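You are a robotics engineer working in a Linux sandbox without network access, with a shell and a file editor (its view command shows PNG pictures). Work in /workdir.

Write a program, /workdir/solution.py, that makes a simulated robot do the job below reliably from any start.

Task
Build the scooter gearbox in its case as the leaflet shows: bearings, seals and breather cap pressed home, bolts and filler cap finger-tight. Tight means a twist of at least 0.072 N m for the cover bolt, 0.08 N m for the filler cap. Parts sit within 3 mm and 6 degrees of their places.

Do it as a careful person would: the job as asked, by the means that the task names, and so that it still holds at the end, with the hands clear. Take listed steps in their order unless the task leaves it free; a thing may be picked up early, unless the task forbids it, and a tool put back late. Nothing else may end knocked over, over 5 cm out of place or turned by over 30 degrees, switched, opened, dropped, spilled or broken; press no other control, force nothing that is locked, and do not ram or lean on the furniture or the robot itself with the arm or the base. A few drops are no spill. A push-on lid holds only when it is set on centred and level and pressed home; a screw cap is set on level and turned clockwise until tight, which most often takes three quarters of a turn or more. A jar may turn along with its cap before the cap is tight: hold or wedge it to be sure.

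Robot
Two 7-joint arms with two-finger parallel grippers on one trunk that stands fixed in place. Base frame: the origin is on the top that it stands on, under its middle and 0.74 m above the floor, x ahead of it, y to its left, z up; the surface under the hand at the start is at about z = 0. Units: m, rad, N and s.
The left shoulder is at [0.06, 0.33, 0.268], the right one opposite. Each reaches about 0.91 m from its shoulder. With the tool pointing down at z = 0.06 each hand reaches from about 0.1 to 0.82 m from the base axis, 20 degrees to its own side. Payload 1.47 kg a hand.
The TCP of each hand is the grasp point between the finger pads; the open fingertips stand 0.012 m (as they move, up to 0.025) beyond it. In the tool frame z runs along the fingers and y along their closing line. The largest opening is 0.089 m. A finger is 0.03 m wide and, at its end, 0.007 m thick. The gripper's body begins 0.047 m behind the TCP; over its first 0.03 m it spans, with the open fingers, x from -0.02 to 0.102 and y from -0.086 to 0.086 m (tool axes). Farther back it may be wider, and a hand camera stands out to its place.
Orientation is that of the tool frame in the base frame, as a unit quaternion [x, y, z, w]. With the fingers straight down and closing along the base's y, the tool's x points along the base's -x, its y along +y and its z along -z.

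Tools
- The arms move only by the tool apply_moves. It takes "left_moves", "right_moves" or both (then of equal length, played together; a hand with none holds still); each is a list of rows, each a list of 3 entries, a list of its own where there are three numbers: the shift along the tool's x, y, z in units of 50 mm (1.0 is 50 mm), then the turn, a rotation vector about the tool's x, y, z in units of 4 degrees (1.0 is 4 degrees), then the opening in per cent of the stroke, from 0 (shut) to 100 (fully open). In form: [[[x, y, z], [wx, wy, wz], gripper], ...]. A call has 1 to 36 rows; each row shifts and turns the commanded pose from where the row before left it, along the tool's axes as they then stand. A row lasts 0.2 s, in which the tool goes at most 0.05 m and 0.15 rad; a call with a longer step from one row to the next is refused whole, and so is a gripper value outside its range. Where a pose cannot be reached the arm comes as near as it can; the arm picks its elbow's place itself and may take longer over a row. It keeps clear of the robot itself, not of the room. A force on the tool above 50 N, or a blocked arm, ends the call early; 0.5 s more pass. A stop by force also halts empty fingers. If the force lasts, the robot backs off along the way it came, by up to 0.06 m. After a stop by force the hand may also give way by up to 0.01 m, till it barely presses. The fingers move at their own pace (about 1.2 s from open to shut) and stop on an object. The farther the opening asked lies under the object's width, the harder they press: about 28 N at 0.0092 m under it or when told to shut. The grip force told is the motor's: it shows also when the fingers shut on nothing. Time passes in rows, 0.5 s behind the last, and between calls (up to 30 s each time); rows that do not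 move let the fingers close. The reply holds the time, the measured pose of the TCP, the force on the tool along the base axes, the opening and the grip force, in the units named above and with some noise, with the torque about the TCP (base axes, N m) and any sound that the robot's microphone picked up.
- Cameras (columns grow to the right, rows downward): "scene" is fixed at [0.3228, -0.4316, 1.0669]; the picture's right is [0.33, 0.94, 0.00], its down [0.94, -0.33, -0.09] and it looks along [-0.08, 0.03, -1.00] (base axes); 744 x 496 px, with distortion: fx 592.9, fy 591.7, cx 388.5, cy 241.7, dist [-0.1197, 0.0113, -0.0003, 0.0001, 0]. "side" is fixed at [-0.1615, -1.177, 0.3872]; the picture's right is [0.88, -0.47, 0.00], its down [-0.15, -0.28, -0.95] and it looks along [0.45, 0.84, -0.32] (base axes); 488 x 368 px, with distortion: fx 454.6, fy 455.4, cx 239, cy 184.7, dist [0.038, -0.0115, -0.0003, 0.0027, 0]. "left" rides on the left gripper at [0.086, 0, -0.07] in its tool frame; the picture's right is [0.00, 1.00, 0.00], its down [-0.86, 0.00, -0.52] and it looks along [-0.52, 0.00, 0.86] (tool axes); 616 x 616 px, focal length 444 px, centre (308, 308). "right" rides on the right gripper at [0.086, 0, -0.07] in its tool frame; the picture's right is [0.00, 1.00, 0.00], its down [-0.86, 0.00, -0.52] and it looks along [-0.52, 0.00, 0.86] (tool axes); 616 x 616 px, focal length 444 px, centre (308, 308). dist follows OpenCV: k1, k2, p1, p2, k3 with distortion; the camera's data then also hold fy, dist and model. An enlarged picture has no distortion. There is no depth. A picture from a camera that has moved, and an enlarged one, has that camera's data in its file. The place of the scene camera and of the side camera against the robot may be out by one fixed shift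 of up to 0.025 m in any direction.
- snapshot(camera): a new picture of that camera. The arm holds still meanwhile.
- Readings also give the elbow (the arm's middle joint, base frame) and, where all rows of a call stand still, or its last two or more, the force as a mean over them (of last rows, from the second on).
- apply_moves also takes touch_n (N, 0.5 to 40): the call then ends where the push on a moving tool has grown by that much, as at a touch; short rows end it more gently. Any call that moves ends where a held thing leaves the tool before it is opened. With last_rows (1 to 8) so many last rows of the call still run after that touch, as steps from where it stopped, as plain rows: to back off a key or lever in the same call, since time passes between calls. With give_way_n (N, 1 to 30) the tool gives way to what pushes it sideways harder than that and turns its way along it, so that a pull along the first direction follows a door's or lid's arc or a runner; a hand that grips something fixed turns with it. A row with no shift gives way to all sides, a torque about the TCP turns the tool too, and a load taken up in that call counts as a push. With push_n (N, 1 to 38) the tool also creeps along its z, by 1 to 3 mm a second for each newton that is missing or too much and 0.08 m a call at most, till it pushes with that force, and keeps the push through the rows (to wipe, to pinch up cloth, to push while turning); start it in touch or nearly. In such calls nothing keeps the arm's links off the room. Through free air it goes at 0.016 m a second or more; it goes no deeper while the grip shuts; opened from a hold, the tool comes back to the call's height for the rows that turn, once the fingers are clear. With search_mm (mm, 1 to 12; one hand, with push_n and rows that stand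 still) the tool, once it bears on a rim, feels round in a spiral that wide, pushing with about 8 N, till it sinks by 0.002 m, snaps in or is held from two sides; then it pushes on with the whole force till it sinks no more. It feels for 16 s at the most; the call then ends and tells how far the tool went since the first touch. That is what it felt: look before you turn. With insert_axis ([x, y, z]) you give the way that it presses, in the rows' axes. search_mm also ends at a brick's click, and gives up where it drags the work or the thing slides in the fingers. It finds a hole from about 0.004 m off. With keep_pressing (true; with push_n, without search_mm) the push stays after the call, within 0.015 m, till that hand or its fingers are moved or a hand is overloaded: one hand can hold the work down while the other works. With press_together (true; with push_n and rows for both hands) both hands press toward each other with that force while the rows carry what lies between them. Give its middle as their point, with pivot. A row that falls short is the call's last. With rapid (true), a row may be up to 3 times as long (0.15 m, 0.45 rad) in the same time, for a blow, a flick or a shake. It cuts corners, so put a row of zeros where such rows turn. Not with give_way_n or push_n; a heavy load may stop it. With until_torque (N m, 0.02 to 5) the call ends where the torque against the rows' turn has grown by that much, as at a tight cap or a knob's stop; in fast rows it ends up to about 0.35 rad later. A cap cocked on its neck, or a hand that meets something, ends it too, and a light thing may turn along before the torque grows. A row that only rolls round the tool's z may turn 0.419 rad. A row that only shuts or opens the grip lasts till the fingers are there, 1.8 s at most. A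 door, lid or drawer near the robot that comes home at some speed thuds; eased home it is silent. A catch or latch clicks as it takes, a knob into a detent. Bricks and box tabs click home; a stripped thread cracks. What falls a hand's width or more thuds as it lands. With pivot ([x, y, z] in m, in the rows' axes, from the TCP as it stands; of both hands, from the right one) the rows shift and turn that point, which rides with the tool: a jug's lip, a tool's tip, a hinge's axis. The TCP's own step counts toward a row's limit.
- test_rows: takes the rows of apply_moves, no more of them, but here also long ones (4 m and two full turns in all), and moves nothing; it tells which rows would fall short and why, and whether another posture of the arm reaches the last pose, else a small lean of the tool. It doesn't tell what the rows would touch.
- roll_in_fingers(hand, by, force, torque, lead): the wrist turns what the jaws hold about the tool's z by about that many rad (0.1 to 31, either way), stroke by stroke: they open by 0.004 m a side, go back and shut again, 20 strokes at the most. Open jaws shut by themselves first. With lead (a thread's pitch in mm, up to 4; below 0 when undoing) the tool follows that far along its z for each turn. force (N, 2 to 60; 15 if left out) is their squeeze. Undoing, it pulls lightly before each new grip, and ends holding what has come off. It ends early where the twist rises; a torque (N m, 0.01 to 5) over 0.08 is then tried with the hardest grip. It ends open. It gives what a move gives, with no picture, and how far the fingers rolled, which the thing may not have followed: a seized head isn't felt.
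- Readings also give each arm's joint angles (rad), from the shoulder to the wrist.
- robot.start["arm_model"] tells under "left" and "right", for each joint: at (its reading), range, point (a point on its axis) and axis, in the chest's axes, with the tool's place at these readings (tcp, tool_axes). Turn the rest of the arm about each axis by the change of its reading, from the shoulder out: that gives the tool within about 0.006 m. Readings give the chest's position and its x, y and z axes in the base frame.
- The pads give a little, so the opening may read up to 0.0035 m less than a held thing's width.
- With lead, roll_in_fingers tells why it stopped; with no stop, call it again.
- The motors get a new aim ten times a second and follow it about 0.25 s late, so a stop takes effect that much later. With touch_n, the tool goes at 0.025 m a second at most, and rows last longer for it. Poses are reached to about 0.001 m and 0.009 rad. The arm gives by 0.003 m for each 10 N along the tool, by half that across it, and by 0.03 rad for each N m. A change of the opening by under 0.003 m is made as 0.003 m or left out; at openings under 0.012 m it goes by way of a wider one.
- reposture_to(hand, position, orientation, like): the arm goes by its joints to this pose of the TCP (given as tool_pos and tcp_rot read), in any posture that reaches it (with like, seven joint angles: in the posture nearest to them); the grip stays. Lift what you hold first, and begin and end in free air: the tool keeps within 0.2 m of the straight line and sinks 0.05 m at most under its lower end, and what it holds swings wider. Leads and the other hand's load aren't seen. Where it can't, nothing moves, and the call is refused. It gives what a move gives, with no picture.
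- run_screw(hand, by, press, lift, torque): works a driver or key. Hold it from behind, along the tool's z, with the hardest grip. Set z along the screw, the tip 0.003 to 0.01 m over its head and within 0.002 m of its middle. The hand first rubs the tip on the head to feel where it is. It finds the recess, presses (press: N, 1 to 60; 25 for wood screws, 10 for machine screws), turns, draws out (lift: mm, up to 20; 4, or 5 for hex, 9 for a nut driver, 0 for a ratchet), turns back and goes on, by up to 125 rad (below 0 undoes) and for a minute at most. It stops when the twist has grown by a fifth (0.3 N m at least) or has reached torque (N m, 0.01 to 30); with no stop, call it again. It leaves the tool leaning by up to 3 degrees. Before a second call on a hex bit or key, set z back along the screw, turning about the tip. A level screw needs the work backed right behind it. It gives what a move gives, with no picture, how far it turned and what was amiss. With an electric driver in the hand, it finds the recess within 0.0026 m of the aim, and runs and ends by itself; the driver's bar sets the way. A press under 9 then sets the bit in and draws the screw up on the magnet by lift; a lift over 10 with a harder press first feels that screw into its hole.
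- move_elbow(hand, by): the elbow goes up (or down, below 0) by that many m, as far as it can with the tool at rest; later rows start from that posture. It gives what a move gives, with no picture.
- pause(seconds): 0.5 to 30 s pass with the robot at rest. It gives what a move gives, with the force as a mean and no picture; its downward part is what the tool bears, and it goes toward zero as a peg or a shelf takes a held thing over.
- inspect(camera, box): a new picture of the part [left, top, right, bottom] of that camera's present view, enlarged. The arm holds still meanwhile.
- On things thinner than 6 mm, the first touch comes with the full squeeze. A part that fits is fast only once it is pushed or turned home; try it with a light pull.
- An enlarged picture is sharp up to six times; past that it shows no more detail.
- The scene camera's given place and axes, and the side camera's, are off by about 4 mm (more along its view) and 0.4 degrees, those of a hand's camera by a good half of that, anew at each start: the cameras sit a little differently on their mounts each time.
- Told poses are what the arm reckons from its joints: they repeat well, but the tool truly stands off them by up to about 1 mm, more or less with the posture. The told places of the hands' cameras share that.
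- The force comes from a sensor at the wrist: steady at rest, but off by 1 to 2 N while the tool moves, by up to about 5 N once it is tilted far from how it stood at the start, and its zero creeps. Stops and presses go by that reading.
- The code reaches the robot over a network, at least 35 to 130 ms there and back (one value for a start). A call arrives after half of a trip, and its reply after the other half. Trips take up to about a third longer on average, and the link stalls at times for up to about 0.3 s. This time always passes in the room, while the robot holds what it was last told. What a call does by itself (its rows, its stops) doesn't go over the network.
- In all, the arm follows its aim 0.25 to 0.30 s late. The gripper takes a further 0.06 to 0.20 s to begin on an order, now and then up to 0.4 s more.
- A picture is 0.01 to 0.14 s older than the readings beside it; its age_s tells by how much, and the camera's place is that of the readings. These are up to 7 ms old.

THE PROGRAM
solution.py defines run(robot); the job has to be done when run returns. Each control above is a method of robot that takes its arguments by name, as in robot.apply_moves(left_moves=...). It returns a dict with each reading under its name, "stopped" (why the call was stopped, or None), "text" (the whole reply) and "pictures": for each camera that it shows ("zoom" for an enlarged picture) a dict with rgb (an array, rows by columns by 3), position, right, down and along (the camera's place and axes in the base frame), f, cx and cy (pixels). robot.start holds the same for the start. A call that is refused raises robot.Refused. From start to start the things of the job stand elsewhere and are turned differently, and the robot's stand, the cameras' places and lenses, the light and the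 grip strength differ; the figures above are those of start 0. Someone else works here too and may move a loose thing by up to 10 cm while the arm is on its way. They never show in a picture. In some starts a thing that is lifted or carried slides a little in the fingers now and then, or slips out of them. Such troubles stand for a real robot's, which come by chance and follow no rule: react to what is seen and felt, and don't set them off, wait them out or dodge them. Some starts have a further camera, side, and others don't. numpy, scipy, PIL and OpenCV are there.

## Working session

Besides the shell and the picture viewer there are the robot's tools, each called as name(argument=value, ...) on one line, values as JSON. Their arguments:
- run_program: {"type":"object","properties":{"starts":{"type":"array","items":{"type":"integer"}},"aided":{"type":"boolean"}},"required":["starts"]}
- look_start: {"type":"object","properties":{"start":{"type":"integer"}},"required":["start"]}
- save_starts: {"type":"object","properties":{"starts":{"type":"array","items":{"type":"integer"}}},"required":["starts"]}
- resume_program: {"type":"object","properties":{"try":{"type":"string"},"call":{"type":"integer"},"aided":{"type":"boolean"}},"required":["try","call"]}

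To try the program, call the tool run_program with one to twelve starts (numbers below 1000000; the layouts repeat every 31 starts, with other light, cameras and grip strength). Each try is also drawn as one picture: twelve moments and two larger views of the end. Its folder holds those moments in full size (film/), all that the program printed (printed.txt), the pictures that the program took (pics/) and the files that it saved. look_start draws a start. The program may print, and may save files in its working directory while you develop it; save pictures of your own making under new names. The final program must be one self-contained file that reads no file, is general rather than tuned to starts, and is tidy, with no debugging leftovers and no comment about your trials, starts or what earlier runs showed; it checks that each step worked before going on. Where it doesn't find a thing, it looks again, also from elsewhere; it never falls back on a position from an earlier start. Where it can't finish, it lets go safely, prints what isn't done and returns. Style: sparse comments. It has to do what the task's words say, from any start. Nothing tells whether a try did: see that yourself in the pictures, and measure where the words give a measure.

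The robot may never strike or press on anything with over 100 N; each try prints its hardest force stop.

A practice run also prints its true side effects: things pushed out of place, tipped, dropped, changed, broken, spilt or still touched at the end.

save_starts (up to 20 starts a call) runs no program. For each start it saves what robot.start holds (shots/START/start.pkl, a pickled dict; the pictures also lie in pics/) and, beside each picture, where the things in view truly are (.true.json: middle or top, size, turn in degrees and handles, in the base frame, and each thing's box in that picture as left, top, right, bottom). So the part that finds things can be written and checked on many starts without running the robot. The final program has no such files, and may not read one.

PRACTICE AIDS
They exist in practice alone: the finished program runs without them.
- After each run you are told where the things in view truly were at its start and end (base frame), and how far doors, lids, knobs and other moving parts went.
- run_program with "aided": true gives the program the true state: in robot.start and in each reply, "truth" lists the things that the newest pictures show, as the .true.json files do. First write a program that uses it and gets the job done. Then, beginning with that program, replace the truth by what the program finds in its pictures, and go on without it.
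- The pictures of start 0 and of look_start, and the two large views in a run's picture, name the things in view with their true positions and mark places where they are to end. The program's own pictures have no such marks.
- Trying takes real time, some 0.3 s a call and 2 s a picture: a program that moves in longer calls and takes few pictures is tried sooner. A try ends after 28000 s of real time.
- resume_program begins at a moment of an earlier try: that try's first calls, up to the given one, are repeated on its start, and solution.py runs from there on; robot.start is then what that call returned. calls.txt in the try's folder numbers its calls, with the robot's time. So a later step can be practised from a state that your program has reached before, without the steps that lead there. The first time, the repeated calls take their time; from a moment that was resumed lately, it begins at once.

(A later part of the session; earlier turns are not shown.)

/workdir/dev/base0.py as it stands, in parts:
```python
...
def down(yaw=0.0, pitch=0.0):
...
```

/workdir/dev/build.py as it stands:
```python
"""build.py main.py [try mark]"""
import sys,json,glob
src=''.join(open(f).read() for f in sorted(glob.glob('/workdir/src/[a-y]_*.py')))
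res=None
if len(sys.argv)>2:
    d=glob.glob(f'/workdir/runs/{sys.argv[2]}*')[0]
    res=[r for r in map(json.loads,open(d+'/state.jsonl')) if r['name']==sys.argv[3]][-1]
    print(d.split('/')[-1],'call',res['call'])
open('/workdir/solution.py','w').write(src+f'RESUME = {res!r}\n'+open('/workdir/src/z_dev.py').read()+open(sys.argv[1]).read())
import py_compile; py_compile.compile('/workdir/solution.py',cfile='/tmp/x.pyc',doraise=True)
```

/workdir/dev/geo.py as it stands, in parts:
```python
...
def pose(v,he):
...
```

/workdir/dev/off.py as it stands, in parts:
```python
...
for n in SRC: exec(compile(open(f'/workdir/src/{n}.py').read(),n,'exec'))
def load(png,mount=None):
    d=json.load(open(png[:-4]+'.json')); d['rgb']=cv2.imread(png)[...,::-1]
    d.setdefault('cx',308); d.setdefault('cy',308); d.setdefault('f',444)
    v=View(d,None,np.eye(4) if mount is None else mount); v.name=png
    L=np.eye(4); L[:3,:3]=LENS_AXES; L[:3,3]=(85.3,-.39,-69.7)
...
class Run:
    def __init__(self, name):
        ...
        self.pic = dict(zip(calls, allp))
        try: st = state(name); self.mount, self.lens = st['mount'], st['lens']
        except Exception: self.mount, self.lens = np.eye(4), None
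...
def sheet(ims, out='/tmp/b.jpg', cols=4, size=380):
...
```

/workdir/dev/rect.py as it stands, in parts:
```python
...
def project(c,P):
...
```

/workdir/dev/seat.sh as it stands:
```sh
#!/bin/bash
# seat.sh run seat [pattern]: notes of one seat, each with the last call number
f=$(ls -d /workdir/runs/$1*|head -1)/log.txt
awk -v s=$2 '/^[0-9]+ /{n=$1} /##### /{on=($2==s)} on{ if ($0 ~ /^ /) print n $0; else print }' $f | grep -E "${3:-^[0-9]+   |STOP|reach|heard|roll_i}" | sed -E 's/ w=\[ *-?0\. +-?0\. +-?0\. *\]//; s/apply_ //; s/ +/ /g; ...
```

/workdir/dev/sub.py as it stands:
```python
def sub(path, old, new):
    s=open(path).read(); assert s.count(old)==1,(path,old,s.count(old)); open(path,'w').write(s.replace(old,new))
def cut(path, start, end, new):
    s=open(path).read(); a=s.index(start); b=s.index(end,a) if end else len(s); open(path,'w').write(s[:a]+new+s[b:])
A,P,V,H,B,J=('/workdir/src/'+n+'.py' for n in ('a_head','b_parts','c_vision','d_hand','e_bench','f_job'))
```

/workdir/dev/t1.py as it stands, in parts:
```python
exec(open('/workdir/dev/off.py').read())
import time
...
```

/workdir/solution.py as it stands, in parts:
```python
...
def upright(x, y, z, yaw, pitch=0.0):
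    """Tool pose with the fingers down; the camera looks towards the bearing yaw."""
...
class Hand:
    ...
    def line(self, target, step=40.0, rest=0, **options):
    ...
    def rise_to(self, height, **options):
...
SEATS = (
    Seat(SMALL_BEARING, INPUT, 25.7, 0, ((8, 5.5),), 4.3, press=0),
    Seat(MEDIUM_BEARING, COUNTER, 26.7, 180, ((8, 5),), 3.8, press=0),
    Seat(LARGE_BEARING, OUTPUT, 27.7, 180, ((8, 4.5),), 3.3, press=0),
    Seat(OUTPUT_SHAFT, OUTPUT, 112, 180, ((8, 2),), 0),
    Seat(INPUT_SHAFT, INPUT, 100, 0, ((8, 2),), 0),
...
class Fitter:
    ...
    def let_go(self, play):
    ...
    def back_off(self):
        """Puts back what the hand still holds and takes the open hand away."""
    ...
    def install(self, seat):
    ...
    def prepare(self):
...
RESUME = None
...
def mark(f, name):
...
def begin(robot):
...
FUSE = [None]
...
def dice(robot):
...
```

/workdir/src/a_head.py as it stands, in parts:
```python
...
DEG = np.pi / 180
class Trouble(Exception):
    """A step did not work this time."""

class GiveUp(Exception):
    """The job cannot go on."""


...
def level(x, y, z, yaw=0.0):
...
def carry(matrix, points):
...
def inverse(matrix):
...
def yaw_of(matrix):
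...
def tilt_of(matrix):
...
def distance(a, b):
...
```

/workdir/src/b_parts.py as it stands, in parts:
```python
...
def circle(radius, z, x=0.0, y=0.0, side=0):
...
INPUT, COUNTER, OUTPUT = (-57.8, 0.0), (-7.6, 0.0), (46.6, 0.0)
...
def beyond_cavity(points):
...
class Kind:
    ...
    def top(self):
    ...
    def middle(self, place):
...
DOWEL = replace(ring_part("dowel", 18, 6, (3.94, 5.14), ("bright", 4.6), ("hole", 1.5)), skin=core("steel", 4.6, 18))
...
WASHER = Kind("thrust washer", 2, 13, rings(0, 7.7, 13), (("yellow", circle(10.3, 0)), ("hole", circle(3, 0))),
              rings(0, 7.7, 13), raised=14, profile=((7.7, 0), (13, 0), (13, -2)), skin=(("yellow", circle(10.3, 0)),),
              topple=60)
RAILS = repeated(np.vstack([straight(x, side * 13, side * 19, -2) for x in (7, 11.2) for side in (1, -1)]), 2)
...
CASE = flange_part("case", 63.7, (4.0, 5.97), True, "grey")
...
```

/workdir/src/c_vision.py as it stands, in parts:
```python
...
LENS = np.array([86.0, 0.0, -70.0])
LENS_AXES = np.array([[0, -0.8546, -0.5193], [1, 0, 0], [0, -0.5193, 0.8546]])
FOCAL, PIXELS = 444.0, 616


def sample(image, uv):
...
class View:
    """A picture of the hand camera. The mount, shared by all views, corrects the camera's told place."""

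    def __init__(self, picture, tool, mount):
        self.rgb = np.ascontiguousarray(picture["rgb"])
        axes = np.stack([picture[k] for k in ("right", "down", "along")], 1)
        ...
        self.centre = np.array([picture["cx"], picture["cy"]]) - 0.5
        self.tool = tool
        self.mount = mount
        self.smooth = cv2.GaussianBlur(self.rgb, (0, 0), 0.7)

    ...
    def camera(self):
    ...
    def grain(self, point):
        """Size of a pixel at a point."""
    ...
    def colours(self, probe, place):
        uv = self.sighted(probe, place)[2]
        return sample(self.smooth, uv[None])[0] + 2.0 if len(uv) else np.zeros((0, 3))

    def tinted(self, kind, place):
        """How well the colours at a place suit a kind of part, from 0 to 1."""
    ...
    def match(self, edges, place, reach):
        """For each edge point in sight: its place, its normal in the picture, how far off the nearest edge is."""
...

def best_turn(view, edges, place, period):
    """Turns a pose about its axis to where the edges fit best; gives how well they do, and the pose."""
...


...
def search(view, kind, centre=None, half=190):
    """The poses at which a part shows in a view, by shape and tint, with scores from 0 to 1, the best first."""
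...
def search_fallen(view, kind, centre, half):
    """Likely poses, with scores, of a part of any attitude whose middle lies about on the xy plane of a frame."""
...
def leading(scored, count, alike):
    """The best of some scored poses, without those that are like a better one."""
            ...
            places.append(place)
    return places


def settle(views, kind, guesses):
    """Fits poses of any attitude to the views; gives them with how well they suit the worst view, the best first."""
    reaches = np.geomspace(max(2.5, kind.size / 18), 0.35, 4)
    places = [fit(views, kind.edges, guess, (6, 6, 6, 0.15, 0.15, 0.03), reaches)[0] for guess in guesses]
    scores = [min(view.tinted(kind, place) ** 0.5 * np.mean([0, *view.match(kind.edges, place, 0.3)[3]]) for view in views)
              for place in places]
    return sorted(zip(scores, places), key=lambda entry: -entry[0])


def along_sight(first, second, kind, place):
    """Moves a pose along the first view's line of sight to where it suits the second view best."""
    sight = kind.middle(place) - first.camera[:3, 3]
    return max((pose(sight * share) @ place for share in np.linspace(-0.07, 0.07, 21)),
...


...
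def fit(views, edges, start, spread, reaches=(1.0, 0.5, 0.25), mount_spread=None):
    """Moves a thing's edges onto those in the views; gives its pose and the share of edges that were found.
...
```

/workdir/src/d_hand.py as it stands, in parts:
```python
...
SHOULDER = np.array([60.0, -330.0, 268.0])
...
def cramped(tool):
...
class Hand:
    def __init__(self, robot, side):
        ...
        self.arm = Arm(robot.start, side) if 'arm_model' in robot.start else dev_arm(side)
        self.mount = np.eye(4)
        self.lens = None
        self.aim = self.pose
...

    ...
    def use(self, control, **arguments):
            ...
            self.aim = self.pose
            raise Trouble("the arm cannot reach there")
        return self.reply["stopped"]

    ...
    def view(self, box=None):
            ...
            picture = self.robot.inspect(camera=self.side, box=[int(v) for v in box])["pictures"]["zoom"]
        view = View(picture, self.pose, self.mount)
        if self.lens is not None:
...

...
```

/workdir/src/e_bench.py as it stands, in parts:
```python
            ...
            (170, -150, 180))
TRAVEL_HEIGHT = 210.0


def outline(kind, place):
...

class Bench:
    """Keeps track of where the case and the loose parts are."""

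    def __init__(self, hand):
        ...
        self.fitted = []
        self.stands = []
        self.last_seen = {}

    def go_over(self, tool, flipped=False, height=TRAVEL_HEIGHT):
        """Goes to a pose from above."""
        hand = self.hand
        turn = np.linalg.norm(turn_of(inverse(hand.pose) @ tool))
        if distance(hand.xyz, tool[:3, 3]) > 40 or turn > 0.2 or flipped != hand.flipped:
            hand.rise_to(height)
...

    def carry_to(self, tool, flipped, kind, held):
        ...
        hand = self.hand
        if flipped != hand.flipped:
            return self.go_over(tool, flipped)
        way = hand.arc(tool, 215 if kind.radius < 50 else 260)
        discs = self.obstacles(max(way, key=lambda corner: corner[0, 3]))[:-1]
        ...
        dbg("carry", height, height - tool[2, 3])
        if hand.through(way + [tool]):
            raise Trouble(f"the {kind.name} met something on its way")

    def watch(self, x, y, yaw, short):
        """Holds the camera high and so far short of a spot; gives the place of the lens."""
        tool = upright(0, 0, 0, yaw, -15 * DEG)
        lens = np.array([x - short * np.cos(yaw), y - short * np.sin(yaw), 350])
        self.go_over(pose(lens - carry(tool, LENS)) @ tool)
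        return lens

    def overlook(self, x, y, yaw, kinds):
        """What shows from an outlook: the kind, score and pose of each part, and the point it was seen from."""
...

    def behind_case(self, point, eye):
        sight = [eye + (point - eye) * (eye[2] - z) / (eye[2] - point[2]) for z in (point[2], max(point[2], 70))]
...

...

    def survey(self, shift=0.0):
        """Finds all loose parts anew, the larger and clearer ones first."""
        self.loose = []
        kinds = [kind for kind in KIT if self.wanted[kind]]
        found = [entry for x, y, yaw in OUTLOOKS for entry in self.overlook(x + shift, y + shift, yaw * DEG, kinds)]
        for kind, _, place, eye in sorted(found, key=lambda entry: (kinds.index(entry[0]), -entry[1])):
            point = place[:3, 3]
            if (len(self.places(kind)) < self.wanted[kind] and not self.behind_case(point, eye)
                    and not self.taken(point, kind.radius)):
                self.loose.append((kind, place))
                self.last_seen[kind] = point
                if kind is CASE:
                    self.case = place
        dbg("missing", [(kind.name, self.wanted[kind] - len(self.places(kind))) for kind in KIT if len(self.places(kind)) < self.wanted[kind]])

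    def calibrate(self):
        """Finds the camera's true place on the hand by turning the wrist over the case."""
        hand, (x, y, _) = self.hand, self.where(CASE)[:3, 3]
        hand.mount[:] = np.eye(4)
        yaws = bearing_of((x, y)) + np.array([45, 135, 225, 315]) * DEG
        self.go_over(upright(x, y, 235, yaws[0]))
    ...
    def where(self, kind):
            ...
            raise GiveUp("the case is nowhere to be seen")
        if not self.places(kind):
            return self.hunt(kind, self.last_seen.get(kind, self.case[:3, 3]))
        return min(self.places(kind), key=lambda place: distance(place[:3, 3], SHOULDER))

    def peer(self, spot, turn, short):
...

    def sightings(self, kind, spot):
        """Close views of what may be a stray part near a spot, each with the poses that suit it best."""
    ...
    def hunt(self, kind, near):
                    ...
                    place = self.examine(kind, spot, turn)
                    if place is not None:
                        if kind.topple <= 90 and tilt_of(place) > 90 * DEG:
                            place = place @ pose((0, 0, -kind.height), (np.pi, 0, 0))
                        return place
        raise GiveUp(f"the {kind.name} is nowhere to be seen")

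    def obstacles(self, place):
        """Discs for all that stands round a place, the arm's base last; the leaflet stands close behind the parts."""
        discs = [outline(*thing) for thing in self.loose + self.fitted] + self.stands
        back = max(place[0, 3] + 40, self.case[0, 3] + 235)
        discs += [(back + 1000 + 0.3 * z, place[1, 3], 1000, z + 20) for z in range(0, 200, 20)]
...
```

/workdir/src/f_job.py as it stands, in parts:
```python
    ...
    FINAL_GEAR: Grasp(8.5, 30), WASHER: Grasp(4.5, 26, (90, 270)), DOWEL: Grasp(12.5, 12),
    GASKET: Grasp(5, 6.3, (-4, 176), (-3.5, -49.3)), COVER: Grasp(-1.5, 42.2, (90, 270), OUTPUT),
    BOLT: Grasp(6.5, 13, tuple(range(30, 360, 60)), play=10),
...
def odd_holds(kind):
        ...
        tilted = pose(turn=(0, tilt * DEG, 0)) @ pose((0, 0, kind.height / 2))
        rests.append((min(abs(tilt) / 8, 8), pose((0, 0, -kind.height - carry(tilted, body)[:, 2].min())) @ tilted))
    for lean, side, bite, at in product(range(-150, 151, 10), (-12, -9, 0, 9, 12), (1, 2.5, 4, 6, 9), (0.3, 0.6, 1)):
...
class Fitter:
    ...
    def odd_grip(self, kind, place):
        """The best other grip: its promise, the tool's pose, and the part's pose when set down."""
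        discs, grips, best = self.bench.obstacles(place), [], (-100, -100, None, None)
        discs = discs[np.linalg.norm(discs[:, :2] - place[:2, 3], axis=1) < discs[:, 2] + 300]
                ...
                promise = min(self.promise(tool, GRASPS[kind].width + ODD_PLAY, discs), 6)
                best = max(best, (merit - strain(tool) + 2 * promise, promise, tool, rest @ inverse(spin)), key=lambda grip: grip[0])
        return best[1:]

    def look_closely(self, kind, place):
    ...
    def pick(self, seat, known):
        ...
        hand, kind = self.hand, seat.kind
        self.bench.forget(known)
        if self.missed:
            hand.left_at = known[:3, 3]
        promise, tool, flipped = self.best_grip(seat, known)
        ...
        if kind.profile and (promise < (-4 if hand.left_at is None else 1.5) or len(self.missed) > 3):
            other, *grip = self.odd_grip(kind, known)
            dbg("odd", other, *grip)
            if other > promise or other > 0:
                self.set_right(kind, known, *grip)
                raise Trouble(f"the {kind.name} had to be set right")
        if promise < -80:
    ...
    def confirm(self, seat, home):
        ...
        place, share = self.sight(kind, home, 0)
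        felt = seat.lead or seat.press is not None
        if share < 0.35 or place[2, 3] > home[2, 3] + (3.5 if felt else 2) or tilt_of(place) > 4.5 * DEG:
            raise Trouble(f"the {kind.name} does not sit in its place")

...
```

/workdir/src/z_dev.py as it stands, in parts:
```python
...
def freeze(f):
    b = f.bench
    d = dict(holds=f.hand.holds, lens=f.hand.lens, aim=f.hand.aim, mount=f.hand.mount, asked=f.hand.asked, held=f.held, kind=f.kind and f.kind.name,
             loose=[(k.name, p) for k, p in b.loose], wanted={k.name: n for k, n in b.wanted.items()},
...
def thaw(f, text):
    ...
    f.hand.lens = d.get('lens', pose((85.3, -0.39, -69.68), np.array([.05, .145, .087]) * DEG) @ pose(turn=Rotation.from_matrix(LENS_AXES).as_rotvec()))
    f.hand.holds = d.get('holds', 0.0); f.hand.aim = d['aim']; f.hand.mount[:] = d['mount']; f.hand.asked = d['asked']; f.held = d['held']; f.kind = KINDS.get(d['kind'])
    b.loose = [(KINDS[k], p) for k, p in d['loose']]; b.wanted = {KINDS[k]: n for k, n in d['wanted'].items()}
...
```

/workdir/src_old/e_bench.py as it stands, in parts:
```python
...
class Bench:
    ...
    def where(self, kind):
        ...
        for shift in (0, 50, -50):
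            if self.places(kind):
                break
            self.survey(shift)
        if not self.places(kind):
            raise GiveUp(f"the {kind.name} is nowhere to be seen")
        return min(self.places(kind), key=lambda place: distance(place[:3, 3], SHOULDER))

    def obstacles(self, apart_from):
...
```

```bash
cd /workdir; cp -r src /tmp/src_047; rm -rf src_old; cp -r src src_old; cat > /tmp/e.py <<'EOF'
exec(open('/workdir/dev/sub.py').read())
# white balance
sub(V, '''    """A picture of the hand camera. The mount, shared by all views, corrects the camera's told place."""

    def __init__(self, picture, tool, mount):
''', '''    """A picture of the hand camera. All views share the mount, which corrects its told place, and its colour gains."""

    def __init__(self, picture, tool, mount, gains):
''')
sub(V, '''        self.tool = tool
        self.mount = mount
''', '''        self.tool, self.mount, self.gains = tool, mount, gains
''')
sub(V, "return sample(self.smooth, uv[None])[0] + 2.0 if len(uv)", "return self.gains * (sample(self.smooth, uv[None])[0] + 2.0) if len(uv)")
sub(V, '''def best_turn(view''', '''def white_balance(views):
    """Colour gains that give the table, which fills most of the views, its usual tint."""
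    colours = np.vstack([view.smooth[::8, ::8].reshape(-1, 3) for view in views]) + 2.0
    return TABLE_COLOUR / np.median(colours / colours[:, 1:2], 0)


def best_turn(view''')
sub(V, "FOCAL, PIXELS = 444.0, 616\n", "FOCAL, PIXELS = 444.0, 616\nTABLE_COLOUR = np.array([1.27, 1.0, 0.805])\n")
sub(H, "        self.mount = np.eye(4)\n", "        self.mount, self.gains = np.eye(4), np.ones(3)\n")
sub(H, "View(picture, self.pose, self.mount)", "View(picture, self.pose, self.mount, self.gains)")
cut(B, "    def overlook(self", "    def behind_case", '''    def overlook(self, shift):
        """Views of the whole work place."""
        views = []
        for x, y, yaw in OUTLOOKS:
            self.watch(x + shift, y + shift, yaw * DEG, 35)
            views += [self.hand.view((left, 0, left + 390, 390)) for left in (0, 226)]
        self.hand.gains[:] = white_balance(views)
        return views

    def credit(self, kind, point):
        """How far to trust a find: less on the leaflet, whose drawings look like parts, and where one was not there."""
        on_leaflet = self.case is not None and point[0] > self.case[0, 3] + LEAFLET - 10
        return 0.5 ** (on_leaflet + sum(other is kind and distance(point, spot) < 10 for other, spot in self.tried))

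''')
cut(B, "    def survey(self", "    def calibrate", '''    def survey(self, shift=0.0):
        """Finds all loose parts anew, the larger and clearer ones first."""
        self.loose, views = [], self.overlook(shift)
        for kind in filter(self.wanted.get, KIT):
            found = [(score * self.credit(kind, place[:3, 3]), place, view) for view in views
                     for score, place in search(view, kind) if score > 0.45 and place[1, 3] < 10]
            for _, place, view in sorted(found, key=lambda entry: -entry[0]):
                point = place[:3, 3]
                if (len(self.places(kind)) == self.wanted[kind] or self.behind_case(point, view.camera[:3, 3])
                        or self.taken(point, kind.radius)):
                    continue
                if kind is WASHER:
                    place = best_turn(view, RAILS, place, np.pi)[1]
                self.loose.append((kind, level(*point[:2], kind.top, yaw_of(place))))
                self.last_seen[kind] = self.loose[-1][1][:3, 3]
                if kind is CASE:
                    self.case = self.loose[-1][1]
        dbg("missing", [(kind.name, self.wanted[kind] - len(self.places(kind))) for kind in KIT if len(self.places(kind)) < self.wanted[kind]], self.hand.gains)

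''')
sub(B, '''        """Holds the camera high and so far short of a spot; gives the place of the lens."""''', '''        """Holds the camera high and so far short of a spot."""''')
sub(B, '''        self.go_over(pose(lens - carry(tool, LENS)) @ tool)
        return lens
''', '''        self.go_over(pose(lens - carry(tool, LENS)) @ tool)
''')
sub(B, "TRAVEL_HEIGHT = 210.0\n", "TRAVEL_HEIGHT = 210.0\nLEAFLET = 235.0  # behind the middle of the case\n")
sub(B, "self.case[0, 3] + 235)", "self.case[0, 3] + LEAFLET)")
sub(B, "        self.stands = []\n", "        self.stands = []\n        self.tried = []\n")
sub(J, '''        self.bench.forget(known)
''', '''        self.bench.forget(known)
        self.bench.tried.append((kind, known[:3, 3]))
''')
# hunts may come back empty
sub(B, '''        if not self.places(kind):
            return self.hunt(kind, self.last_seen.get(kind, self.case[:3, 3]))
        return min(self.places(kind), key=lambda place: distance(place[:3, 3], SHOULDER))
''', '''        if self.places(kind):
            return min(self.places(kind), key=lambda place: distance(place[:3, 3], SHOULDER))
        place = self.hunt(kind, self.last_seen.get(kind, self.case[:3, 3]))
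        if place is None:
            raise GiveUp(f"the {kind.name} is nowhere to be seen")
        return place
''')
sub(B, '''                        return place
        raise GiveUp(f"the {kind.name} is nowhere to be seen")
''', '''                        return place
        return None
''')
sub(J, '''        if place is not None:
            return place
        if self.hand.left_at is not None:
            return self.bench.hunt(seat.kind, self.hand.left_at)
        return self.bench.where(seat.kind)
''', '''        if place is None and self.hand.left_at is not None:
            place = self.bench.hunt(seat.kind, self.hand.left_at)
        return self.bench.where(seat.kind) if place is None else place
''')
# reach
sub(A, '''class GiveUp(''', '''class OutOfReach(Trouble):
    """The arm fell short of a pose."""


class GiveUp(''')
sub(H, 'raise Trouble("the arm cannot reach there")', 'raise OutOfReach("the arm cannot reach there")')
sub(B, '''    def go_over(self, tool, flipped=False, height=TRAVEL_HEIGHT):
        """Goes to a pose from above."""
''', '''    def go_over(self, tool, flipped=False, height=TRAVEL_HEIGHT, near=40.0):
        """Goes to a pose from above; unless it is near, the arm takes a new posture for it."""
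''')
sub(B, "tool[:3, 3]) > 40 or turn", "tool[:3, 3]) >= near or turn")
sub(B, '''        if flipped != hand.flipped:
            return self.go_over(tool, flipped)
        way =''', '''        if flipped != hand.flipped or cramped(tool) and hand.reading("joint angles")[1] > 0:
            return self.go_over(tool, flipped)
        way =''')
sub(B, '''        if hand.through(way + [tool]):
            raise Trouble(f"the {kind.name} met something on its way")
''', '''        try:
            if hand.through(way + [tool]):
                raise Trouble(f"the {kind.name} met something on its way")
        except OutOfReach:
            self.go_over(tool, flipped, near=0)
''')
sub(J, "COVER: Grasp(-1.5, 42.2, (90, 270), OUTPUT)", "COVER: Grasp(-1.5, 36.2, (90, 270), INPUT)")
sub(J, '''        felt = seat.lead or seat.press is not None
        if share < 0.35 or place[2, 3] > home[2, 3] + (3.5 if felt else 2) or tilt_of(place) > 4.5 * DEG:
''', '''        proud = seat.press is None and place[2, 3] > home[2, 3] + (3.5 if seat.lead else 2)
        if share < 0.35 or proud or tilt_of(place) > 4.5 * DEG:
''')
sub('/workdir/src/z_dev.py', "d = dict(holds=f.hand.holds,", "d = dict(gains=f.hand.gains, holds=f.hand.holds,")
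sub('/workdir/src/z_dev.py', "    f.hand.holds = d.get('holds', 0.0);", "    f.hand.gains[:] = d.get('gains', 1); f.hand.holds = d.get('holds', 0.0);")
sub('/workdir/dev/off.py', "v=View(d,None,np.eye(4) if mount is None else mount)", "v=View(d,None,np.eye(4) if mount is None else mount,GAINS)")
sub('/workdir/dev/off.py', "def load(png", "GAINS=np.ones(3)\ndef load(png")
sub('/workdir/dev/off.py', "self.mount, self.lens = st['mount'], st['lens']", "self.mount, self.lens = st['mount'], st['lens']; GAINS[:] = st.get('gains', 1)")
EOF
python /tmp/e.py; python dev/build.py dev/full.py; for r in 602 605 609 610; do grep -B1 -h 'TROUBLE the part slipped' runs/047_start$r/log.txt | grep -v TROUBLE | cut -c1-200; done; dev/seat.sh 047_start610 4 'found|usual|odd|rest|TROUBLE|grip|second|fed' | cut -c1-150;  dev/seat.sh 047_start605 19 'found|usual|odd|rest|TROUBLE|grip|second|fed' | cut -c1-150; dev/seat.sh 047_start602 2 'found|usual|odd|rest|TROUBLE|grip|second|fed|look|press' | cut -c1-150
```

```text
134 apply_ r12 d=[-295.2  -11.5  -56. ] w=[  0.3   0.2 -39.9] g=0.0 -> t=207 p=[ 222.7 -676.4  110.1] yaw=59.8 tilt=[-0.1 -0.2] F=[ 0.2 -0.4 -0.2] T=[0.06 0.02 0.02] o=19.1/1 STOP stopped in row 5 (ri
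912 apply_ r13 d=[-288.5  160.7 -103.1] w=[  0.3   0.1 -30.8] g=0.0 -> t=1660 p=[ 283.  -481.   164.6] yaw=85.1 tilt=[ 0.3 -0.2] F=[ 0.7 -0.5 -0.7] T=[0.08 0.1  0.  ] o=0.0/23 STOP stopped in row 11 (
66 apply_ r14 d=[226.2  54.2 -54.5] w=[  0.1   0.1 -60. ] g=0.0 -> t=119 p=[ 240.3 -373.1  109.6] yaw=-90.2 tilt=[0.  0.2] F=[0.1 0.1 0.1] T=[-0.01  0.01 -0.01] o=0.0/23 STOP stopped in row 14 (right 
--
519 apply_ r5 d=[  0.   0. -25.] w=[0. 0. 0.] g=0.0 -> t=681 p=[ 207.6 -179.3   52.8] yaw=-9.1 tilt=[0.1 0.1] F=[ 0.1 -0.4  0. ] T=[ 0.05  0.04 -0.01] o=21.6/1 STOP stopped in row 5 (right hand): the 
212 apply_ r9 d=[   4.8 -175.3  -95.9] w=[ 0.6 -1.1  9.9] g=0.0 -> t=308 p=[ 429.7 -364.5  206. ] yaw=-81.7 tilt=[ 0.1 -0.4] F=[ 0.  -0.1  0.1] T=[0.02 0.   0.01] o=0.0/23 STOP stopped in row 5 (right
202 found [465.95 -359.22 47. ] 0.00
202 usual 15 0.00
209 grip 14.70 [0. -0.33 -0.54] [0.3 -0.2 0.5]
212 TROUBLE the part slipped out of the fingers
225 second [342.19 -437.36 38.34] 0.40 136.33
226 second [411.91 -340.52 13.39] 0.41 98.13
229 second [345.5 -412.69 25. ] 0.28 177.08
230 second [415.7 -341.88 22.39] 0.42 113.45
241 second [344.96 -437.35 36.15] 0.34 136.75
242 second [405.87 -335.87 -10.73] 0.32 65.79
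243 second [241.43 -429.08 51.01] 0.40 41.67
246 second [344.61 -437.54 35.9 ] 0.33 136.55
247 second [386.23 -335.76 14.98] 0.46 18.48
248 second [246.53 -417. 43.64] 0.24 135.53
248 found [386.23 -335.76 14.98] 18.48
248 usual 15 18.48
251 TROUBLE the input shaft is no longer where it was
264 second [342.22 -438.14 38.54] 0.40 134.67
265 second [411.79 -340.31 10.99] 0.56 96.12
266 second [343.71 -433.2 44.54] 0.40 139.63
266 found [411.79 -340.31 10.99] 96.12
266 usual -85 96.12
266 odd 6 [[0.98 -0.21 -0.07 389.65]
271 grip 14.50 [-0.25 -0.09 -0.76] [0.9 0.1 0.2]
272 rest [80. -580. 82.] 300.00 90.00 [0.09 -0.15 -0.98]
302 fed -1.76 [0.1 -0.4 -0.3]
304 TROUBLE the input shaft had to be set right
314 second [79.04 -580.02 8.65] 0.70 92.86
314 found [79.04 -580.02 8.65] 92.86
314 usual -85 92.86
314 odd 6 [[0.42 -0.87 -0.27 92.89]
319 grip 14.70 [0.11 -0.67 -0.2 ] [0.7 -0.3 0.2]
320 rest [464.74 -359.02 88.04] 270.00 0.00 [0. 0.87 -0.5 ]
341 fed 0.02 [-0.9 -0.1 6.7]
344 TROUBLE the input shaft had to be set right
345 found [464.67 -358.66 47.04] 0.51
345 usual 15 0.51
352 grip 14.70 [-0.4 -0.32 -0.97] [0.5 0.2 0.4]
368 fed 0.23 [0. 0.1 0.2]
902 found [320.42 -751.3 10.5 ] 0.00
902 usual 15 0.00
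909 grip 24.40 [-0.01 -0.32 -0.54] [0.7 0. -0.5]
912 TROUBLE the part slipped out of the fingers
927 second [298.32 -581.97 8.8 ] 0.47 4.86
927 found [298.32 -581.97 8.8 ] 4.86
927 usual 15 4.86
930 TROUBLE the filler cap is no longer where it was
944 second [297.56 -578.44 23.22] 0.37 6.60
947 second [298.61 -582.26 9.73] 0.32 27.60
968 second [296.72 -583.83 50.9 ] 0.12 7.46
971 second [298.99 -583.89 24.02] 0.25 8.57
1157 second [297.67 -580.39 12.62] 0.66 88.29
1157 found [297.67 -580.39 12.62] 88.29
1157 usual -221.18 88.29
1157 odd 6 [[0.45 -0.86 -0.24 305.65]
1162 grip 24.40 [0.15 -0.16 -0.31] [0.6 -0.1 -0.2]
1163 rest [80. -700. 21.] 315.00 0.00 [-0.61 0.61 -0.5 ]
1192 fed 1.07 [0.4 1.2 5.4]
1195 TROUBLE the filler cap had to be set right
1197 found [80. -700. 10.5] 0.00
1197 usual 15 0.00
1204 grip 24.40 [-0.13 -0.18 -0.07] [0.2 -0.4 -0.2]
1228 fed 4.78 [-4. 1.8 8.2]
124 found [164.34 -735.19 6. ] 0.00
124 usual 15 0.00
128 look large bearing [1.8 -0.56 -0.22] -0.22 0.97
131 grip 39.90 [-0.03 -0.46 0.4 ] [-0.2 -0.3 0.1]
134 TROUBLE the part slipped out of the fingers
149 second [170.67 -733.58 5.96] 0.67 11.67
149 found [170.67 -733.58 5.96] 11.67
149 usual 15 11.67
152 look large bearing [-1.15 -0.23 -0.17] -0.33 0.31
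152 TROUBLE the large bearing is no longer where it was
166 second [169.99 -733.77 4.87] 0.87 0.18
166 found [169.99 -733.77 4.87] 0.18
166 usual 15 0.18
169 look large bearing [-0.02 0.01 0.67] -0.46 0.97
172 grip 39.90 [0.29 -0.36 0.54] [0.2 0.1 0.2]
187 fed 2.60 [0.2 -0.1 -0.1]
193 press 1.25 [-4. 2.7 15.9] False
195 press 1.05 [-7.1 4.8 28.7] False
198 press 0.35 [-8.5 3.4 40. ] True
```

```bash
cd /workdir; dev/seat.sh 047_start605 19 'sighting|second' | sed -E 's/np.float64//g' | awk '$1<950 || $1>1148' | cut -c1-120; dev/seat.sh 047_start602 2 'sighting|second' | sed -E 's/np.float64//g' | cut -c1-120;  cat > /tmp/v.py <<'EOF'
exec(open('/workdir/dev/off.py').read())
ims=[cv2.imread(f'/workdir/runs/047_start{s}/fit_{n:04d}.jpg') for s,n in ((605,927),(605,944),(605,1157),(602,149),(610,226),(610,247),(610,265),(610,225))]
sheet(ims,size=400)
EOF
python /tmp/v.py
```

```text
919 sighting [236.47 -527.53 10.5 ] ((0.16), 20) ((0.16), 15) ((0.15), 10)
920 sighting [345.03 -525.08 34.5 ] ((0.12), 13) ((0.11), 39) ((0.1), 15)
921 sighting [356.46 -449.17 56.5 ] ((0.06), 77) ((0.02), 16) ((0.02), 102)
922 sighting [216.07 -447.53 10.5 ] ((0.04), 28) ((0.04), 20) ((0.03), 32)
923 sighting [243. -540.59 56.5 ] ((0.12), 10) ((0.11), 34) ((0.09), 163)
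924 sighting [305.04 -536.5 78.5 ] ((0.57), 32) ((0.54), 172) ((0.52), 7)
927 second [298.32 -581.97 8.8 ] 0.47 4.86
936 sighting [236.47 -527.53 10.5 ] ((0.16), 20) ((0.16), 14) ((0.15), 11)
937 sighting [343.4 -522.63 34.5 ] ((0.11), 13) ((0.11), 15) ((0.1), 40)
938 sighting [352.38 -454.06 78.5 ] ((0.07), 77) ((0.02), 17) ((0.02), 102)
939 sighting [216.07 -447.53 10.5 ] ((0.04), 21) ((0.04), 163) ((0.04), 31)
940 sighting [306.67 -536.5 78.5 ] ((0.55), 172) ((0.54), 8) ((0.51), 26)
941 sighting [236.47 -548.75 10.5 ] ((0.16), 20) ((0.12), 157) ((0.12), 12)
944 second [297.56 -578.44 23.22] 0.37 6.60
947 second [298.61 -582.26 9.73] 0.32 27.60
1149 sighting [306.98 -575.18 56.5 ] ((0.77), 89) ((0.57), 34) ((0.53), 31)
1150 sighting [336.37 -518.04 56.5 ] ((0.15), 9) ((0.12), 12) ((0.1), 11)
1151 sighting [400.85 -562.12 78.5 ] ((0.12), 37) ((0.12), 32) ((0.1), 37)
1152 sighting [398.4 -544.16 78.5 ] ((0.13), 37) ((0.12), 20) ((0.11), 24)
1153 sighting [289.84 -558.04 34.5 ] ((0.79), 89) ((0.51), 37) ((0.5), 15)
1154 sighting [400.03 -549.88 10.5 ] ((0.15), 79) ((0.14), 92) ((0.14), 37)
1157 second [297.67 -580.39 12.62] 0.66 88.29
141 sighting [169.45 -733.82 6. ] ((0.88), 0) ((0.77), 12) ((0.61), 20)
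142 sighting [282.21 -675.36 6. ] ((0.24), 79) ((0.19), 92) ((0.14), 89)
143 sighting [259.24 -609.58 6. ] ((0.24), 87) ((0.22), 92) ((0.21), 80)
144 sighting [248.8 -630.46 6. ] ((0.24), 91) ((0.2), 86) ((0.18), 95)
145 sighting [288.47 -634.64 6. ] ((0.2), 80) ((0.17), 76) ((0.16), 74)
146 sighting [186.16 -740.09 6. ] ((0.88), 0) ((0.78), 12) ((0.72), 9)
149 second [170.67 -733.58 5.96] 0.67 11.67
158 sighting [169.45 -733.82 6. ] ((0.88), 0) ((0.7), 16) ((0.61), 21)
159 sighting [259.24 -609.58 6. ] ((0.19), 71) ((0.17), 90) ((0.17), 94)
160 sighting [250.89 -626.29 6. ] ((0.2), 91) ((0.17), 95) ((0.15), 87)
161 sighting [281.17 -674.31 6. ] ((0.21), 79) ((0.17), 89) ((0.17), 92)
162 sighting [289.52 -636.73 6. ] ((0.2), 81) ((0.17), 76) ((0.14), 97)
163 sighting [192.42 -729.65 6. ] ((0.88), 1) ((0.86), 4) ((0.85), 12)
166 second [169.99 -733.77 4.87] 0.87 0.18
```

View /tmp/b.jpg

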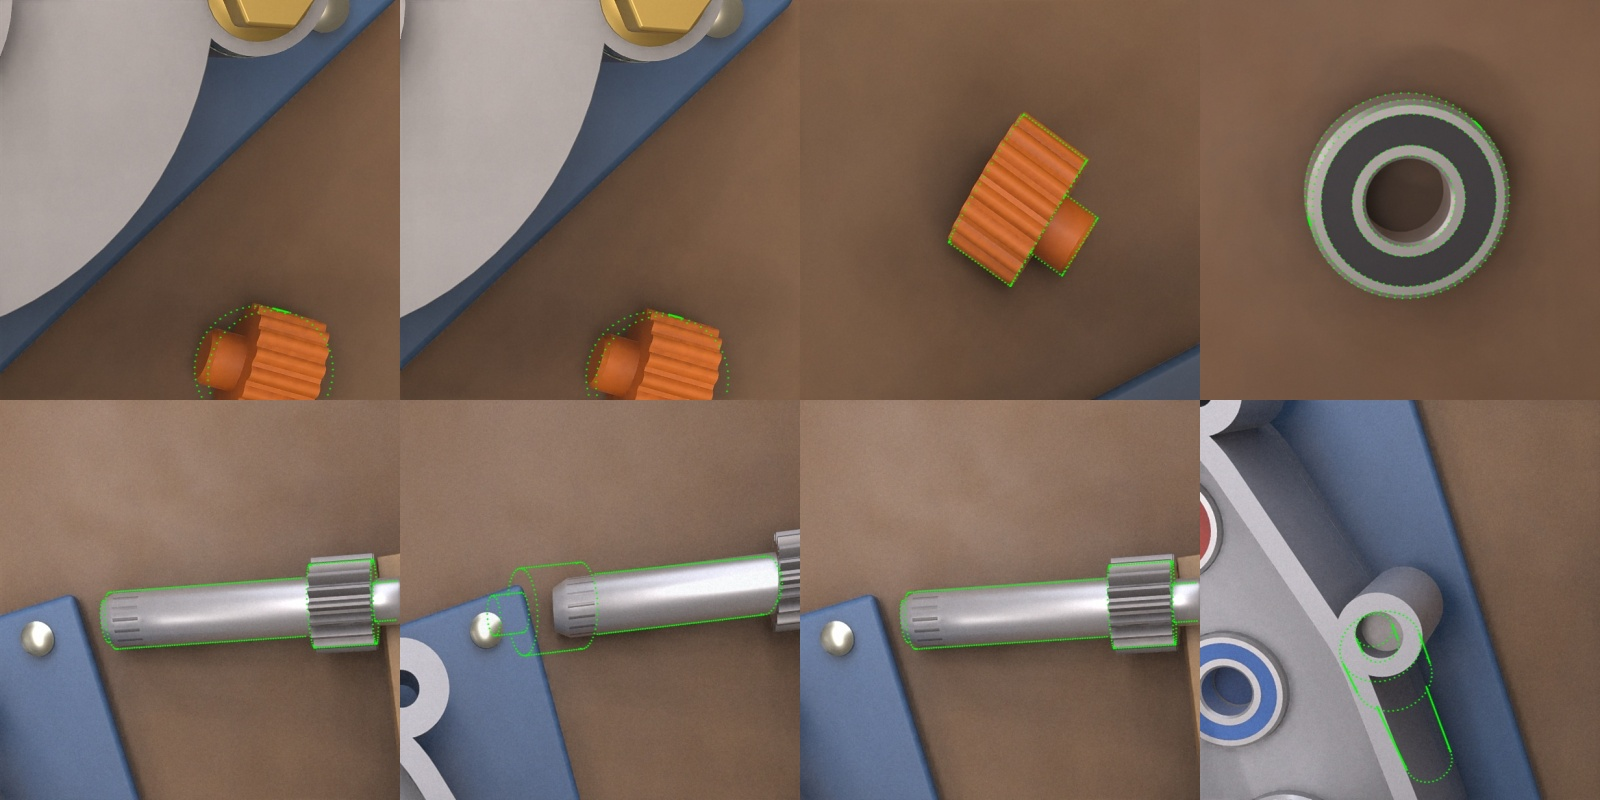

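```bash
cd /workdir; cat > /tmp/e.py <<'EOF'
exec(open('/workdir/dev/sub.py').read())
cut(V, "def settle(views", "def along_sight", '''def settle(views, kind, guesses):
    """Fits poses of any attitude to the views; gives them with how well they suit the worst view, the best first."""
    def suits(view, place):
        place = fit([view], kind.edges, place, (0.5, 0.5, 0.5, 0.003, 0.003, 0.003), (1, 0.35))[0] if views[1:] else place
        return view.tinted(kind, place) ** 0.5 * np.mean([0, *view.match(kind.edges, place, 0.3)[3]])

    reaches = np.geomspace(max(2.5, kind.size / 18), 0.7 if views[1:] else 0.35, 4)
    places = [fit(views, kind.edges, guess, (6, 6, 6, 0.15, 0.15, 0.03), reaches)[0] for guess in guesses]
    return sorted(((min(suits(view, place) for view in views), place) for place in places), key=lambda entry: -entry[0])


''')
cut(B, "    def sightings(self", "    def obstacles", '''    def sightings(self, kind, spot, half):
        """Close views of what may be a stray part near a spot, each with the poses that suit it best."""
        look, lowest = kind.fallen, min(kind.radius, kind.height / 2)
        heights = [lowest] + [kind.top - kind.height / 2] * (kind.top - kind.height / 2 > lowest + 8)
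        if beyond_cavity(carry(inverse(self.case), (*spot, 0))) < 30 + half:
            heights += [lowest + 24, lowest + 46, lowest + 68]
        view = self.hand.view_of([(*spot, z) for z in heights], half + 5 + kind.size)

        def same_spot(a, b):
            return distance(*view.project([kind.middle(a), kind.middle(b)])) * view.grain(a[:3, 3]) < 0.8 * kind.size

        others = [place for other, place in self.loose + self.fitted if other is kind]
        found = [(score, place) for z in heights for score, place in search_fallen(view, look, level(*spot, z), half)
                 if not any(same_spot(place, other) for other in others)]
        for guess in leading(found, half // 10 if kind.profile else 1, same_spot):
            if any(same_spot(guess, other) for other in others):
                continue
            close = self.hand.view_of(kind.middle(guess), 1.3 * kind.size + 10)
            guesses = search_fallen(close, look, level(*kind.middle(guess)), 0.3 * kind.size + 10)
            fits = settle([close], look, leading(guesses, 8, lambda a, b: a[:3, 2] @ b[:3, 2] > 0.95))
            dbg("sighting", kind.middle(guess), *[f"{s:.2f}/{tilt_of(p) / DEG:.0f}" for s, p in fits[:3]])
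            if fits and fits[0][0] > 0.4 and not any(same_spot(fits[0][1], other) for other in others):
                others.append(fits[0][1])
                yield close, [place for _, place in fits[:3]]

    def examine(self, kind, spot, turn, half, least):
        """The pose of a stray part near a spot, if two views from different sides agree on one."""
        self.peer(spot, turn, 0)
        sightings, look = list(self.sightings(kind, spot, half)), kind.fallen
        for side in (-turn, 0) if sightings else ():
            self.peer(spot, side, 130)
            fits = []
            for close, guesses in sightings:
                other = self.hand.view_of(kind.middle(guesses[0]), kind.size + 20)
                fits += settle([close, other], look, [along_sight(close, other, look, guess) for guess in guesses])[:1]
                dbg("second", kind.middle(fits[-1][1]), fits[-1][0], tilt_of(fits[-1][1]) / DEG)
            score, place = max(fits, key=lambda entry: entry[0])
            if score > least:
                return place
        return None

    def hunt(self, kind, near):
        """Finds a part that may lie in any attitude, beginning near a point; each find is checked from right above."""
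        steps = np.array(sorted(product(range(-2, 3), repeat=2), key=np.linalg.norm))
        for turn, shift, least in ((80, 0, 0.52), (-80, 55, 0.45)):
            for spot in near[:2] + shift + 110 * steps:
                if -80 < spot[0] < 560 and -850 < spot[1] < 20 and distance(spot, SHOULDER) > 40:
                    place = self.examine(kind, spot, turn, 60, 0.4)
                    if place is not None:
                        place = self.examine(kind, kind.middle(place)[:2], -turn, 20, least)
                    if place is not None:
                        return at_rest(kind, place)
        return None

''')
sub(B, '''class Bench:''', '''def other_way_up(kind, place):
    return place @ pose((0, 0, -kind.height), (np.pi, 0, 0))


def at_rest(kind, place):
    """A fallen part's pose, put on the table if it nearly is; of two like ends the upper one is taken as its top."""
    if kind.profile:
        lowest = min(carry(place, circle(*corner)[:, :3])[:, 2].min() for corner in kind.profile)
        place = pose((0, 0, -lowest * (lowest < 3.5))) @ place
    return other_way_up(kind, place) if kind.topple == 90 and tilt_of(place) > 90 * DEG else place


class Bench:''')
sub(J, '''            other, *grip = self.odd_grip(kind, known)
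            dbg("odd", other, *grip)
            if other > promise or other > 0:
                self.set_right(kind, known, *grip)
''', '''            ways = [known] + [other_way_up(kind, known)] * (kind is DOWEL)
            _, other, *grip = max((self.odd_grip(kind, way) for way in ways), key=lambda grip: grip[0])
            dbg("odd", other, grip[1] is not None and (grip[1][:3, 2], tilt_of(grip[2]) / DEG))
            if other > promise or other > 0:
                self.set_right(kind, *grip)
''')
sub(J, '''"""The best other grip: its promise, the tool's pose, and the part's pose when set down."""
        discs, grips, best = self.bench.obstacles(place), [], (-100, -100, None, None)''', '''"""The best other grip: its merit and promise, and the poses of the part, the tool, and the part when set down."""
        discs, grips, best = self.bench.obstacles(place), [], (-100, -300, place, None, None)''')
sub(J, '''                best = max(best, (merit - strain(tool) + 2 * promise, promise, tool, rest @ inverse(spin)), key=lambda grip: grip[0])
        return best[1:]
''', '''                grip = merit - strain(tool) + 2 * promise, promise, place, tool, rest @ inverse(spin)
                best = max(best, grip, key=lambda entry: entry[0])
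        return best
''')
sub(J, "rests.append((min(abs(tilt) / 8, 8),", "rests.append((abs(tilt) / 8,")
EOF
python /tmp/e.py; cat dev/tru.py; cat dev/drops2.py | head -40
```

```text
import sys,json,glob
d=glob.glob(f'/workdir/runs/{sys.argv[1]}*')[0]; a,b=int(sys.argv[3]),int(sys.argv[4]); last=None
for l in open(d+'/truth.jsonl'):
    r=json.loads(l)
    if a<=r['n']<=b:
        t=[([round(1000*x) for x in t[1]],t[2],t[3],[round(1000*x) for x in t[4]]) for t in r['t'] if sys.argv[2] in t[0]]
        if t and t!=last: print(r['n'],t); last=t
def run(robot):
    f = begin(robot); hand = f.hand; bench = f.bench
    rng = dice(robot)
    left = Hand(hand.robot, 'left')
    left.rise_to(390); left.line(upright(320,170,400,-20*DEG))
    f.prepare(); bench = f.bench
    mark(f, 's0')
    first = int(rng.choice([0, 0, 3, 3, 4, 5]))
    dbg('FIRST', first)
    out = open('drops.jsonl', 'w')
    try:
        for n, seat in enumerate(SEATS[:7]):
            dbg('#####', n, seat.kind.name)
            if n < first:
                f.install(seat); mark(f, f's{n + 1}'); continue
            if seat.kind in (GASKET, COVER) and first != 7: continue
            FUSE[0] = rng.integers(9, 30); f.home = None
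            try: f.attempt(seat, False)
            except Trouble as e: dbg('TROUBLE', e)
            except GiveUp as e: dbg('GIVEUP', e); continue
            bench.wanted[seat.kind] -= 1
            if FUSE[0] is not None:
                FUSE[0] = None; f.back_off(); bench.loose = [t for t in bench.loose if t[1] is not (bench.places(seat.kind) + [None])[0]]; continue
            x, y, z = hand.xyz
            hand.holds = 0; hand.asked = 88; hand.shift(z=30)
            calls = []
            for turn in (60, -60):
                yaw = bearing_of((x, y)) + np.pi + turn * DEG
                tool = upright(0, 0, 0, yaw, -15 * DEG)
                lens = np.array([x - 85 * np.cos(yaw), y - 85 * np.sin(yaw), 330])
                bench.go_over(pose(lens - carry(tool, LENS)) @ tool)
                hand.view((143, 100, 473, 430)); calls.append(hand.robot.n)
                hand.view(); calls.append(hand.robot.n)
            out.write(json.dumps(dict(n=n, kind=seat.kind.name, first=first, at=[x, y, z], calls=calls)) + '\n'); out.flush()
        print('done', first)
    except (GiveUp, Trouble, robot.Refused) as e:
        print('gave up at', n, e); dbg('GAVE UP', e)
```

```bash
cd /workdir; cat > dev/drops3.py <<'EOF'
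def _screw(self, seat, home, above): self.let_go(6)
_confirm = Fitter.confirm
Fitter.screw = _screw
Fitter.confirm = lambda self, seat, home: None if seat.lead else _confirm(self, seat, home)
_use = Hand.use
LIMIT = [1e9]
def use(self, control, **k):
    if self.robot.n > LIMIT[0] and not self.holds:
        LIMIT[0] = 1e9; raise GiveUp('too many calls')
    return _use(self, control, **k)
Hand.use = use
def run(robot):
    f = begin(robot); hand = f.hand
    rng = np.random.default_rng(SEED) if RESUME else dice(robot)
    if not RESUME:
        left = Hand(hand.robot, 'left')
        left.rise_to(390); left.line(upright(320,170,400,-20*DEG))
        f.prepare()
        mark(f, 's0')
    first = int(RESUME['name'][1:]) if RESUME else 0
    skip = set(globals().get('SKIP', ())); out = []
    global print
    say, print = __import__('builtins').print, lambda *a: None
    for n, seat in list(enumerate(SEATS))[first:globals().get('LAST', 99)]:
        if n in skip: continue
        FUSE[0] = int(rng.integers(5, 26)) if rng.random() < CHANCE.get(n, CHANCE[None]) else None
        dbg('#####', n, seat.kind.name, FUSE[0]); drop = FUSE[0] is not None
        LIMIT[0] = hand.robot.n + 420
        try:
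            f.install(seat)
            if drop: out.append(f'{n}')
        except (GiveUp, Trouble) as e:
            dbg('GAVE UP', e); out.append(f'{n}!'); FUSE[0] = None; LIMIT[0] = 1e9; f.back_off()
            f.bench.wanted[seat.kind] -= 1
            if n < 3: skip |= {(4, 5, 3)[n], 6, 7}
            if n in (3, 5): skip |= {6, 7}
            if n == 11: break
        mark(f, f's{n + 1}')
    hand.rise_to(240)
    say(' '.join(out))
EOF
cat > dev/sum.py <<'EOF'
"""sum.py runprefix: one line for each seat with trouble"""
import sys,glob,re,json
NAMES={'small bearing':'small ball','medium bearing':'medium ball','large bearing':'large ball','gasket':'gasket','cover':'gearbox cover','dowel':'dowel','bolt':'bolt','output seal':'output','input seal':'input','breather cap':'breather','filler cap':'filler'}
SHORT=[('slipped','slip'),('no longer','gone'),('set right','right'),('missed','miss'),('met something beside','beside'),('cannot reach','reach'),('does not sit','nosit'),('does not go','noenter'),('badly','badhold'),('askew','askew'),('no proper','nohold'),('turned over','turned'),('proud','proud'),('above its seat','above'),('on its way','way')]
for d in sorted(glob.glob(f'/workdir/runs/{sys.argv[1]}*')):
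    seats=[]; n=0
    for l in open(d+'/log.txt'):
        m=re.match(r'(\d+) ',l)
        if m: n=int(m[1])
        if '#####' in l: seats.append(dict(t=l.strip()[6:],a=n,ev=[],b=n,snap=0))
        if not seats: continue
        s=seats[-1]; s['b']=n
        if 'heard' in l and 'snap' in l: s['snap']=1
        if l.startswith('   TROUBLE'): s['ev'].append(next((b for a,b in SHORT if a in l),l.strip()[8:40]))
        if l.startswith('   GAVE'): s['ev'].append('GAVEUP:'+l.strip()[8:][-22:])
        if l.startswith('   found') and s['ev']:
            v=[float(x) for x in re.findall(r'-?\d+\.?\d*',l)]; s['ev'].append('(%d,%d,%d|%d)'%tuple(round(x) for x in v))
    for s in seats:
        k=int(s['t'].split()[0]); nosnap=k in (0,1,2,16,17,18) and not s['snap']
        if s['ev'] or nosnap: print(d.split('start')[1],s['t'],f"{s['a']}+{s['b']-s['a']}",' '.join(s['ev'])[:int(sys.argv[2]) if len(sys.argv)>2 else 230],'NOSNAP'*nosnap, 'FAIL'*any('GAVE' in e for e in s['ev']))
EOF
python dev/build.py dev/drops3.py; echo "CHANCE = {None: 0.55, 10: 0.0, 11: 0.0}" >> solution.py; python dev/sum.py 047
```

```text
600 16 output seal 764+54 nosit (290,-477,85|2)  
600 17 input seal 818+80 nosit (290,-374,86|1) nosit (290,-373,85|3)  
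602 2 large bearing 124+79 slip (171,-734,6|12) gone (170,-734,5|0)  
603 16 output seal 748+77 gone (354,-659,4|0)  
604 4 input shaft 222+547 gone (478,-636,47|0) miss GAVEUP: is nowhere to be seen  FAIL
605 19 filler cap 902+346 slip (298,-582,9|5) gone (298,-580,13|88) right (80,-700,10|0)  
607 1 medium bearing 88+82 miss (153,-668,6|0)  
607 12 bolt 566+437 reach (434,-631,18|0) reach (434,-631,18|0) reach (434,-631,18|0) reach (434,-631,18|0) reach (434,-631,18|0) reach (434,-631,18|0) reach (434,-631,18|0) reach (434,-631,18|0) reach (434,-631,18|0) reach GAVEUP:lt could not be fit  FAIL
608 6 final gear 308+87 miss (314,-647,11|0)  
608 9 dowel 476+423 slip (183,-562,6|84) right (79,-698,7|89) right (79,-700,6|88) right (83,-618,4|88) right (80,-699,5|88) right (80,-700,4|88) right (80,-699,4|87) right (81,-620,3|87) right (76,-700,6|88) right GAVEUP:el could not be fitted  FAIL
609 0 small bearing 52+47 slip (240,-373,24|1)  
609 11 cover 508+76 slip (214,-133,3|1)  
609 12 bolt 584+592 reach (426,-635,18|1) reach (426,-635,18|1) reach (426,-635,18|1) reach (426,-635,18|1) reach (426,-635,18|1) reach (426,-635,18|1) reach (418,-575,16|3)  
610 4 input shaft 202+171 slip (386,-336,15|18) gone (412,-340,11|96) right (79,-580,9|93) right (465,-359,47|1)  
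619 8 dowel 354+96 miss (15,-696,9|0)  
619 11 cover 527+221 beside (128,-163,3|0) beside (127,-163,2|0) beside (128,-163,2|0) beside (127,-162,2|0) beside (128,-163,2|0) beside (128,-163,2|0) beside (127,-163,2|0) beside (127,-163,2|0) beside (127,-163,2|0) beside GAVEUP:er could not be fi  FAIL
```

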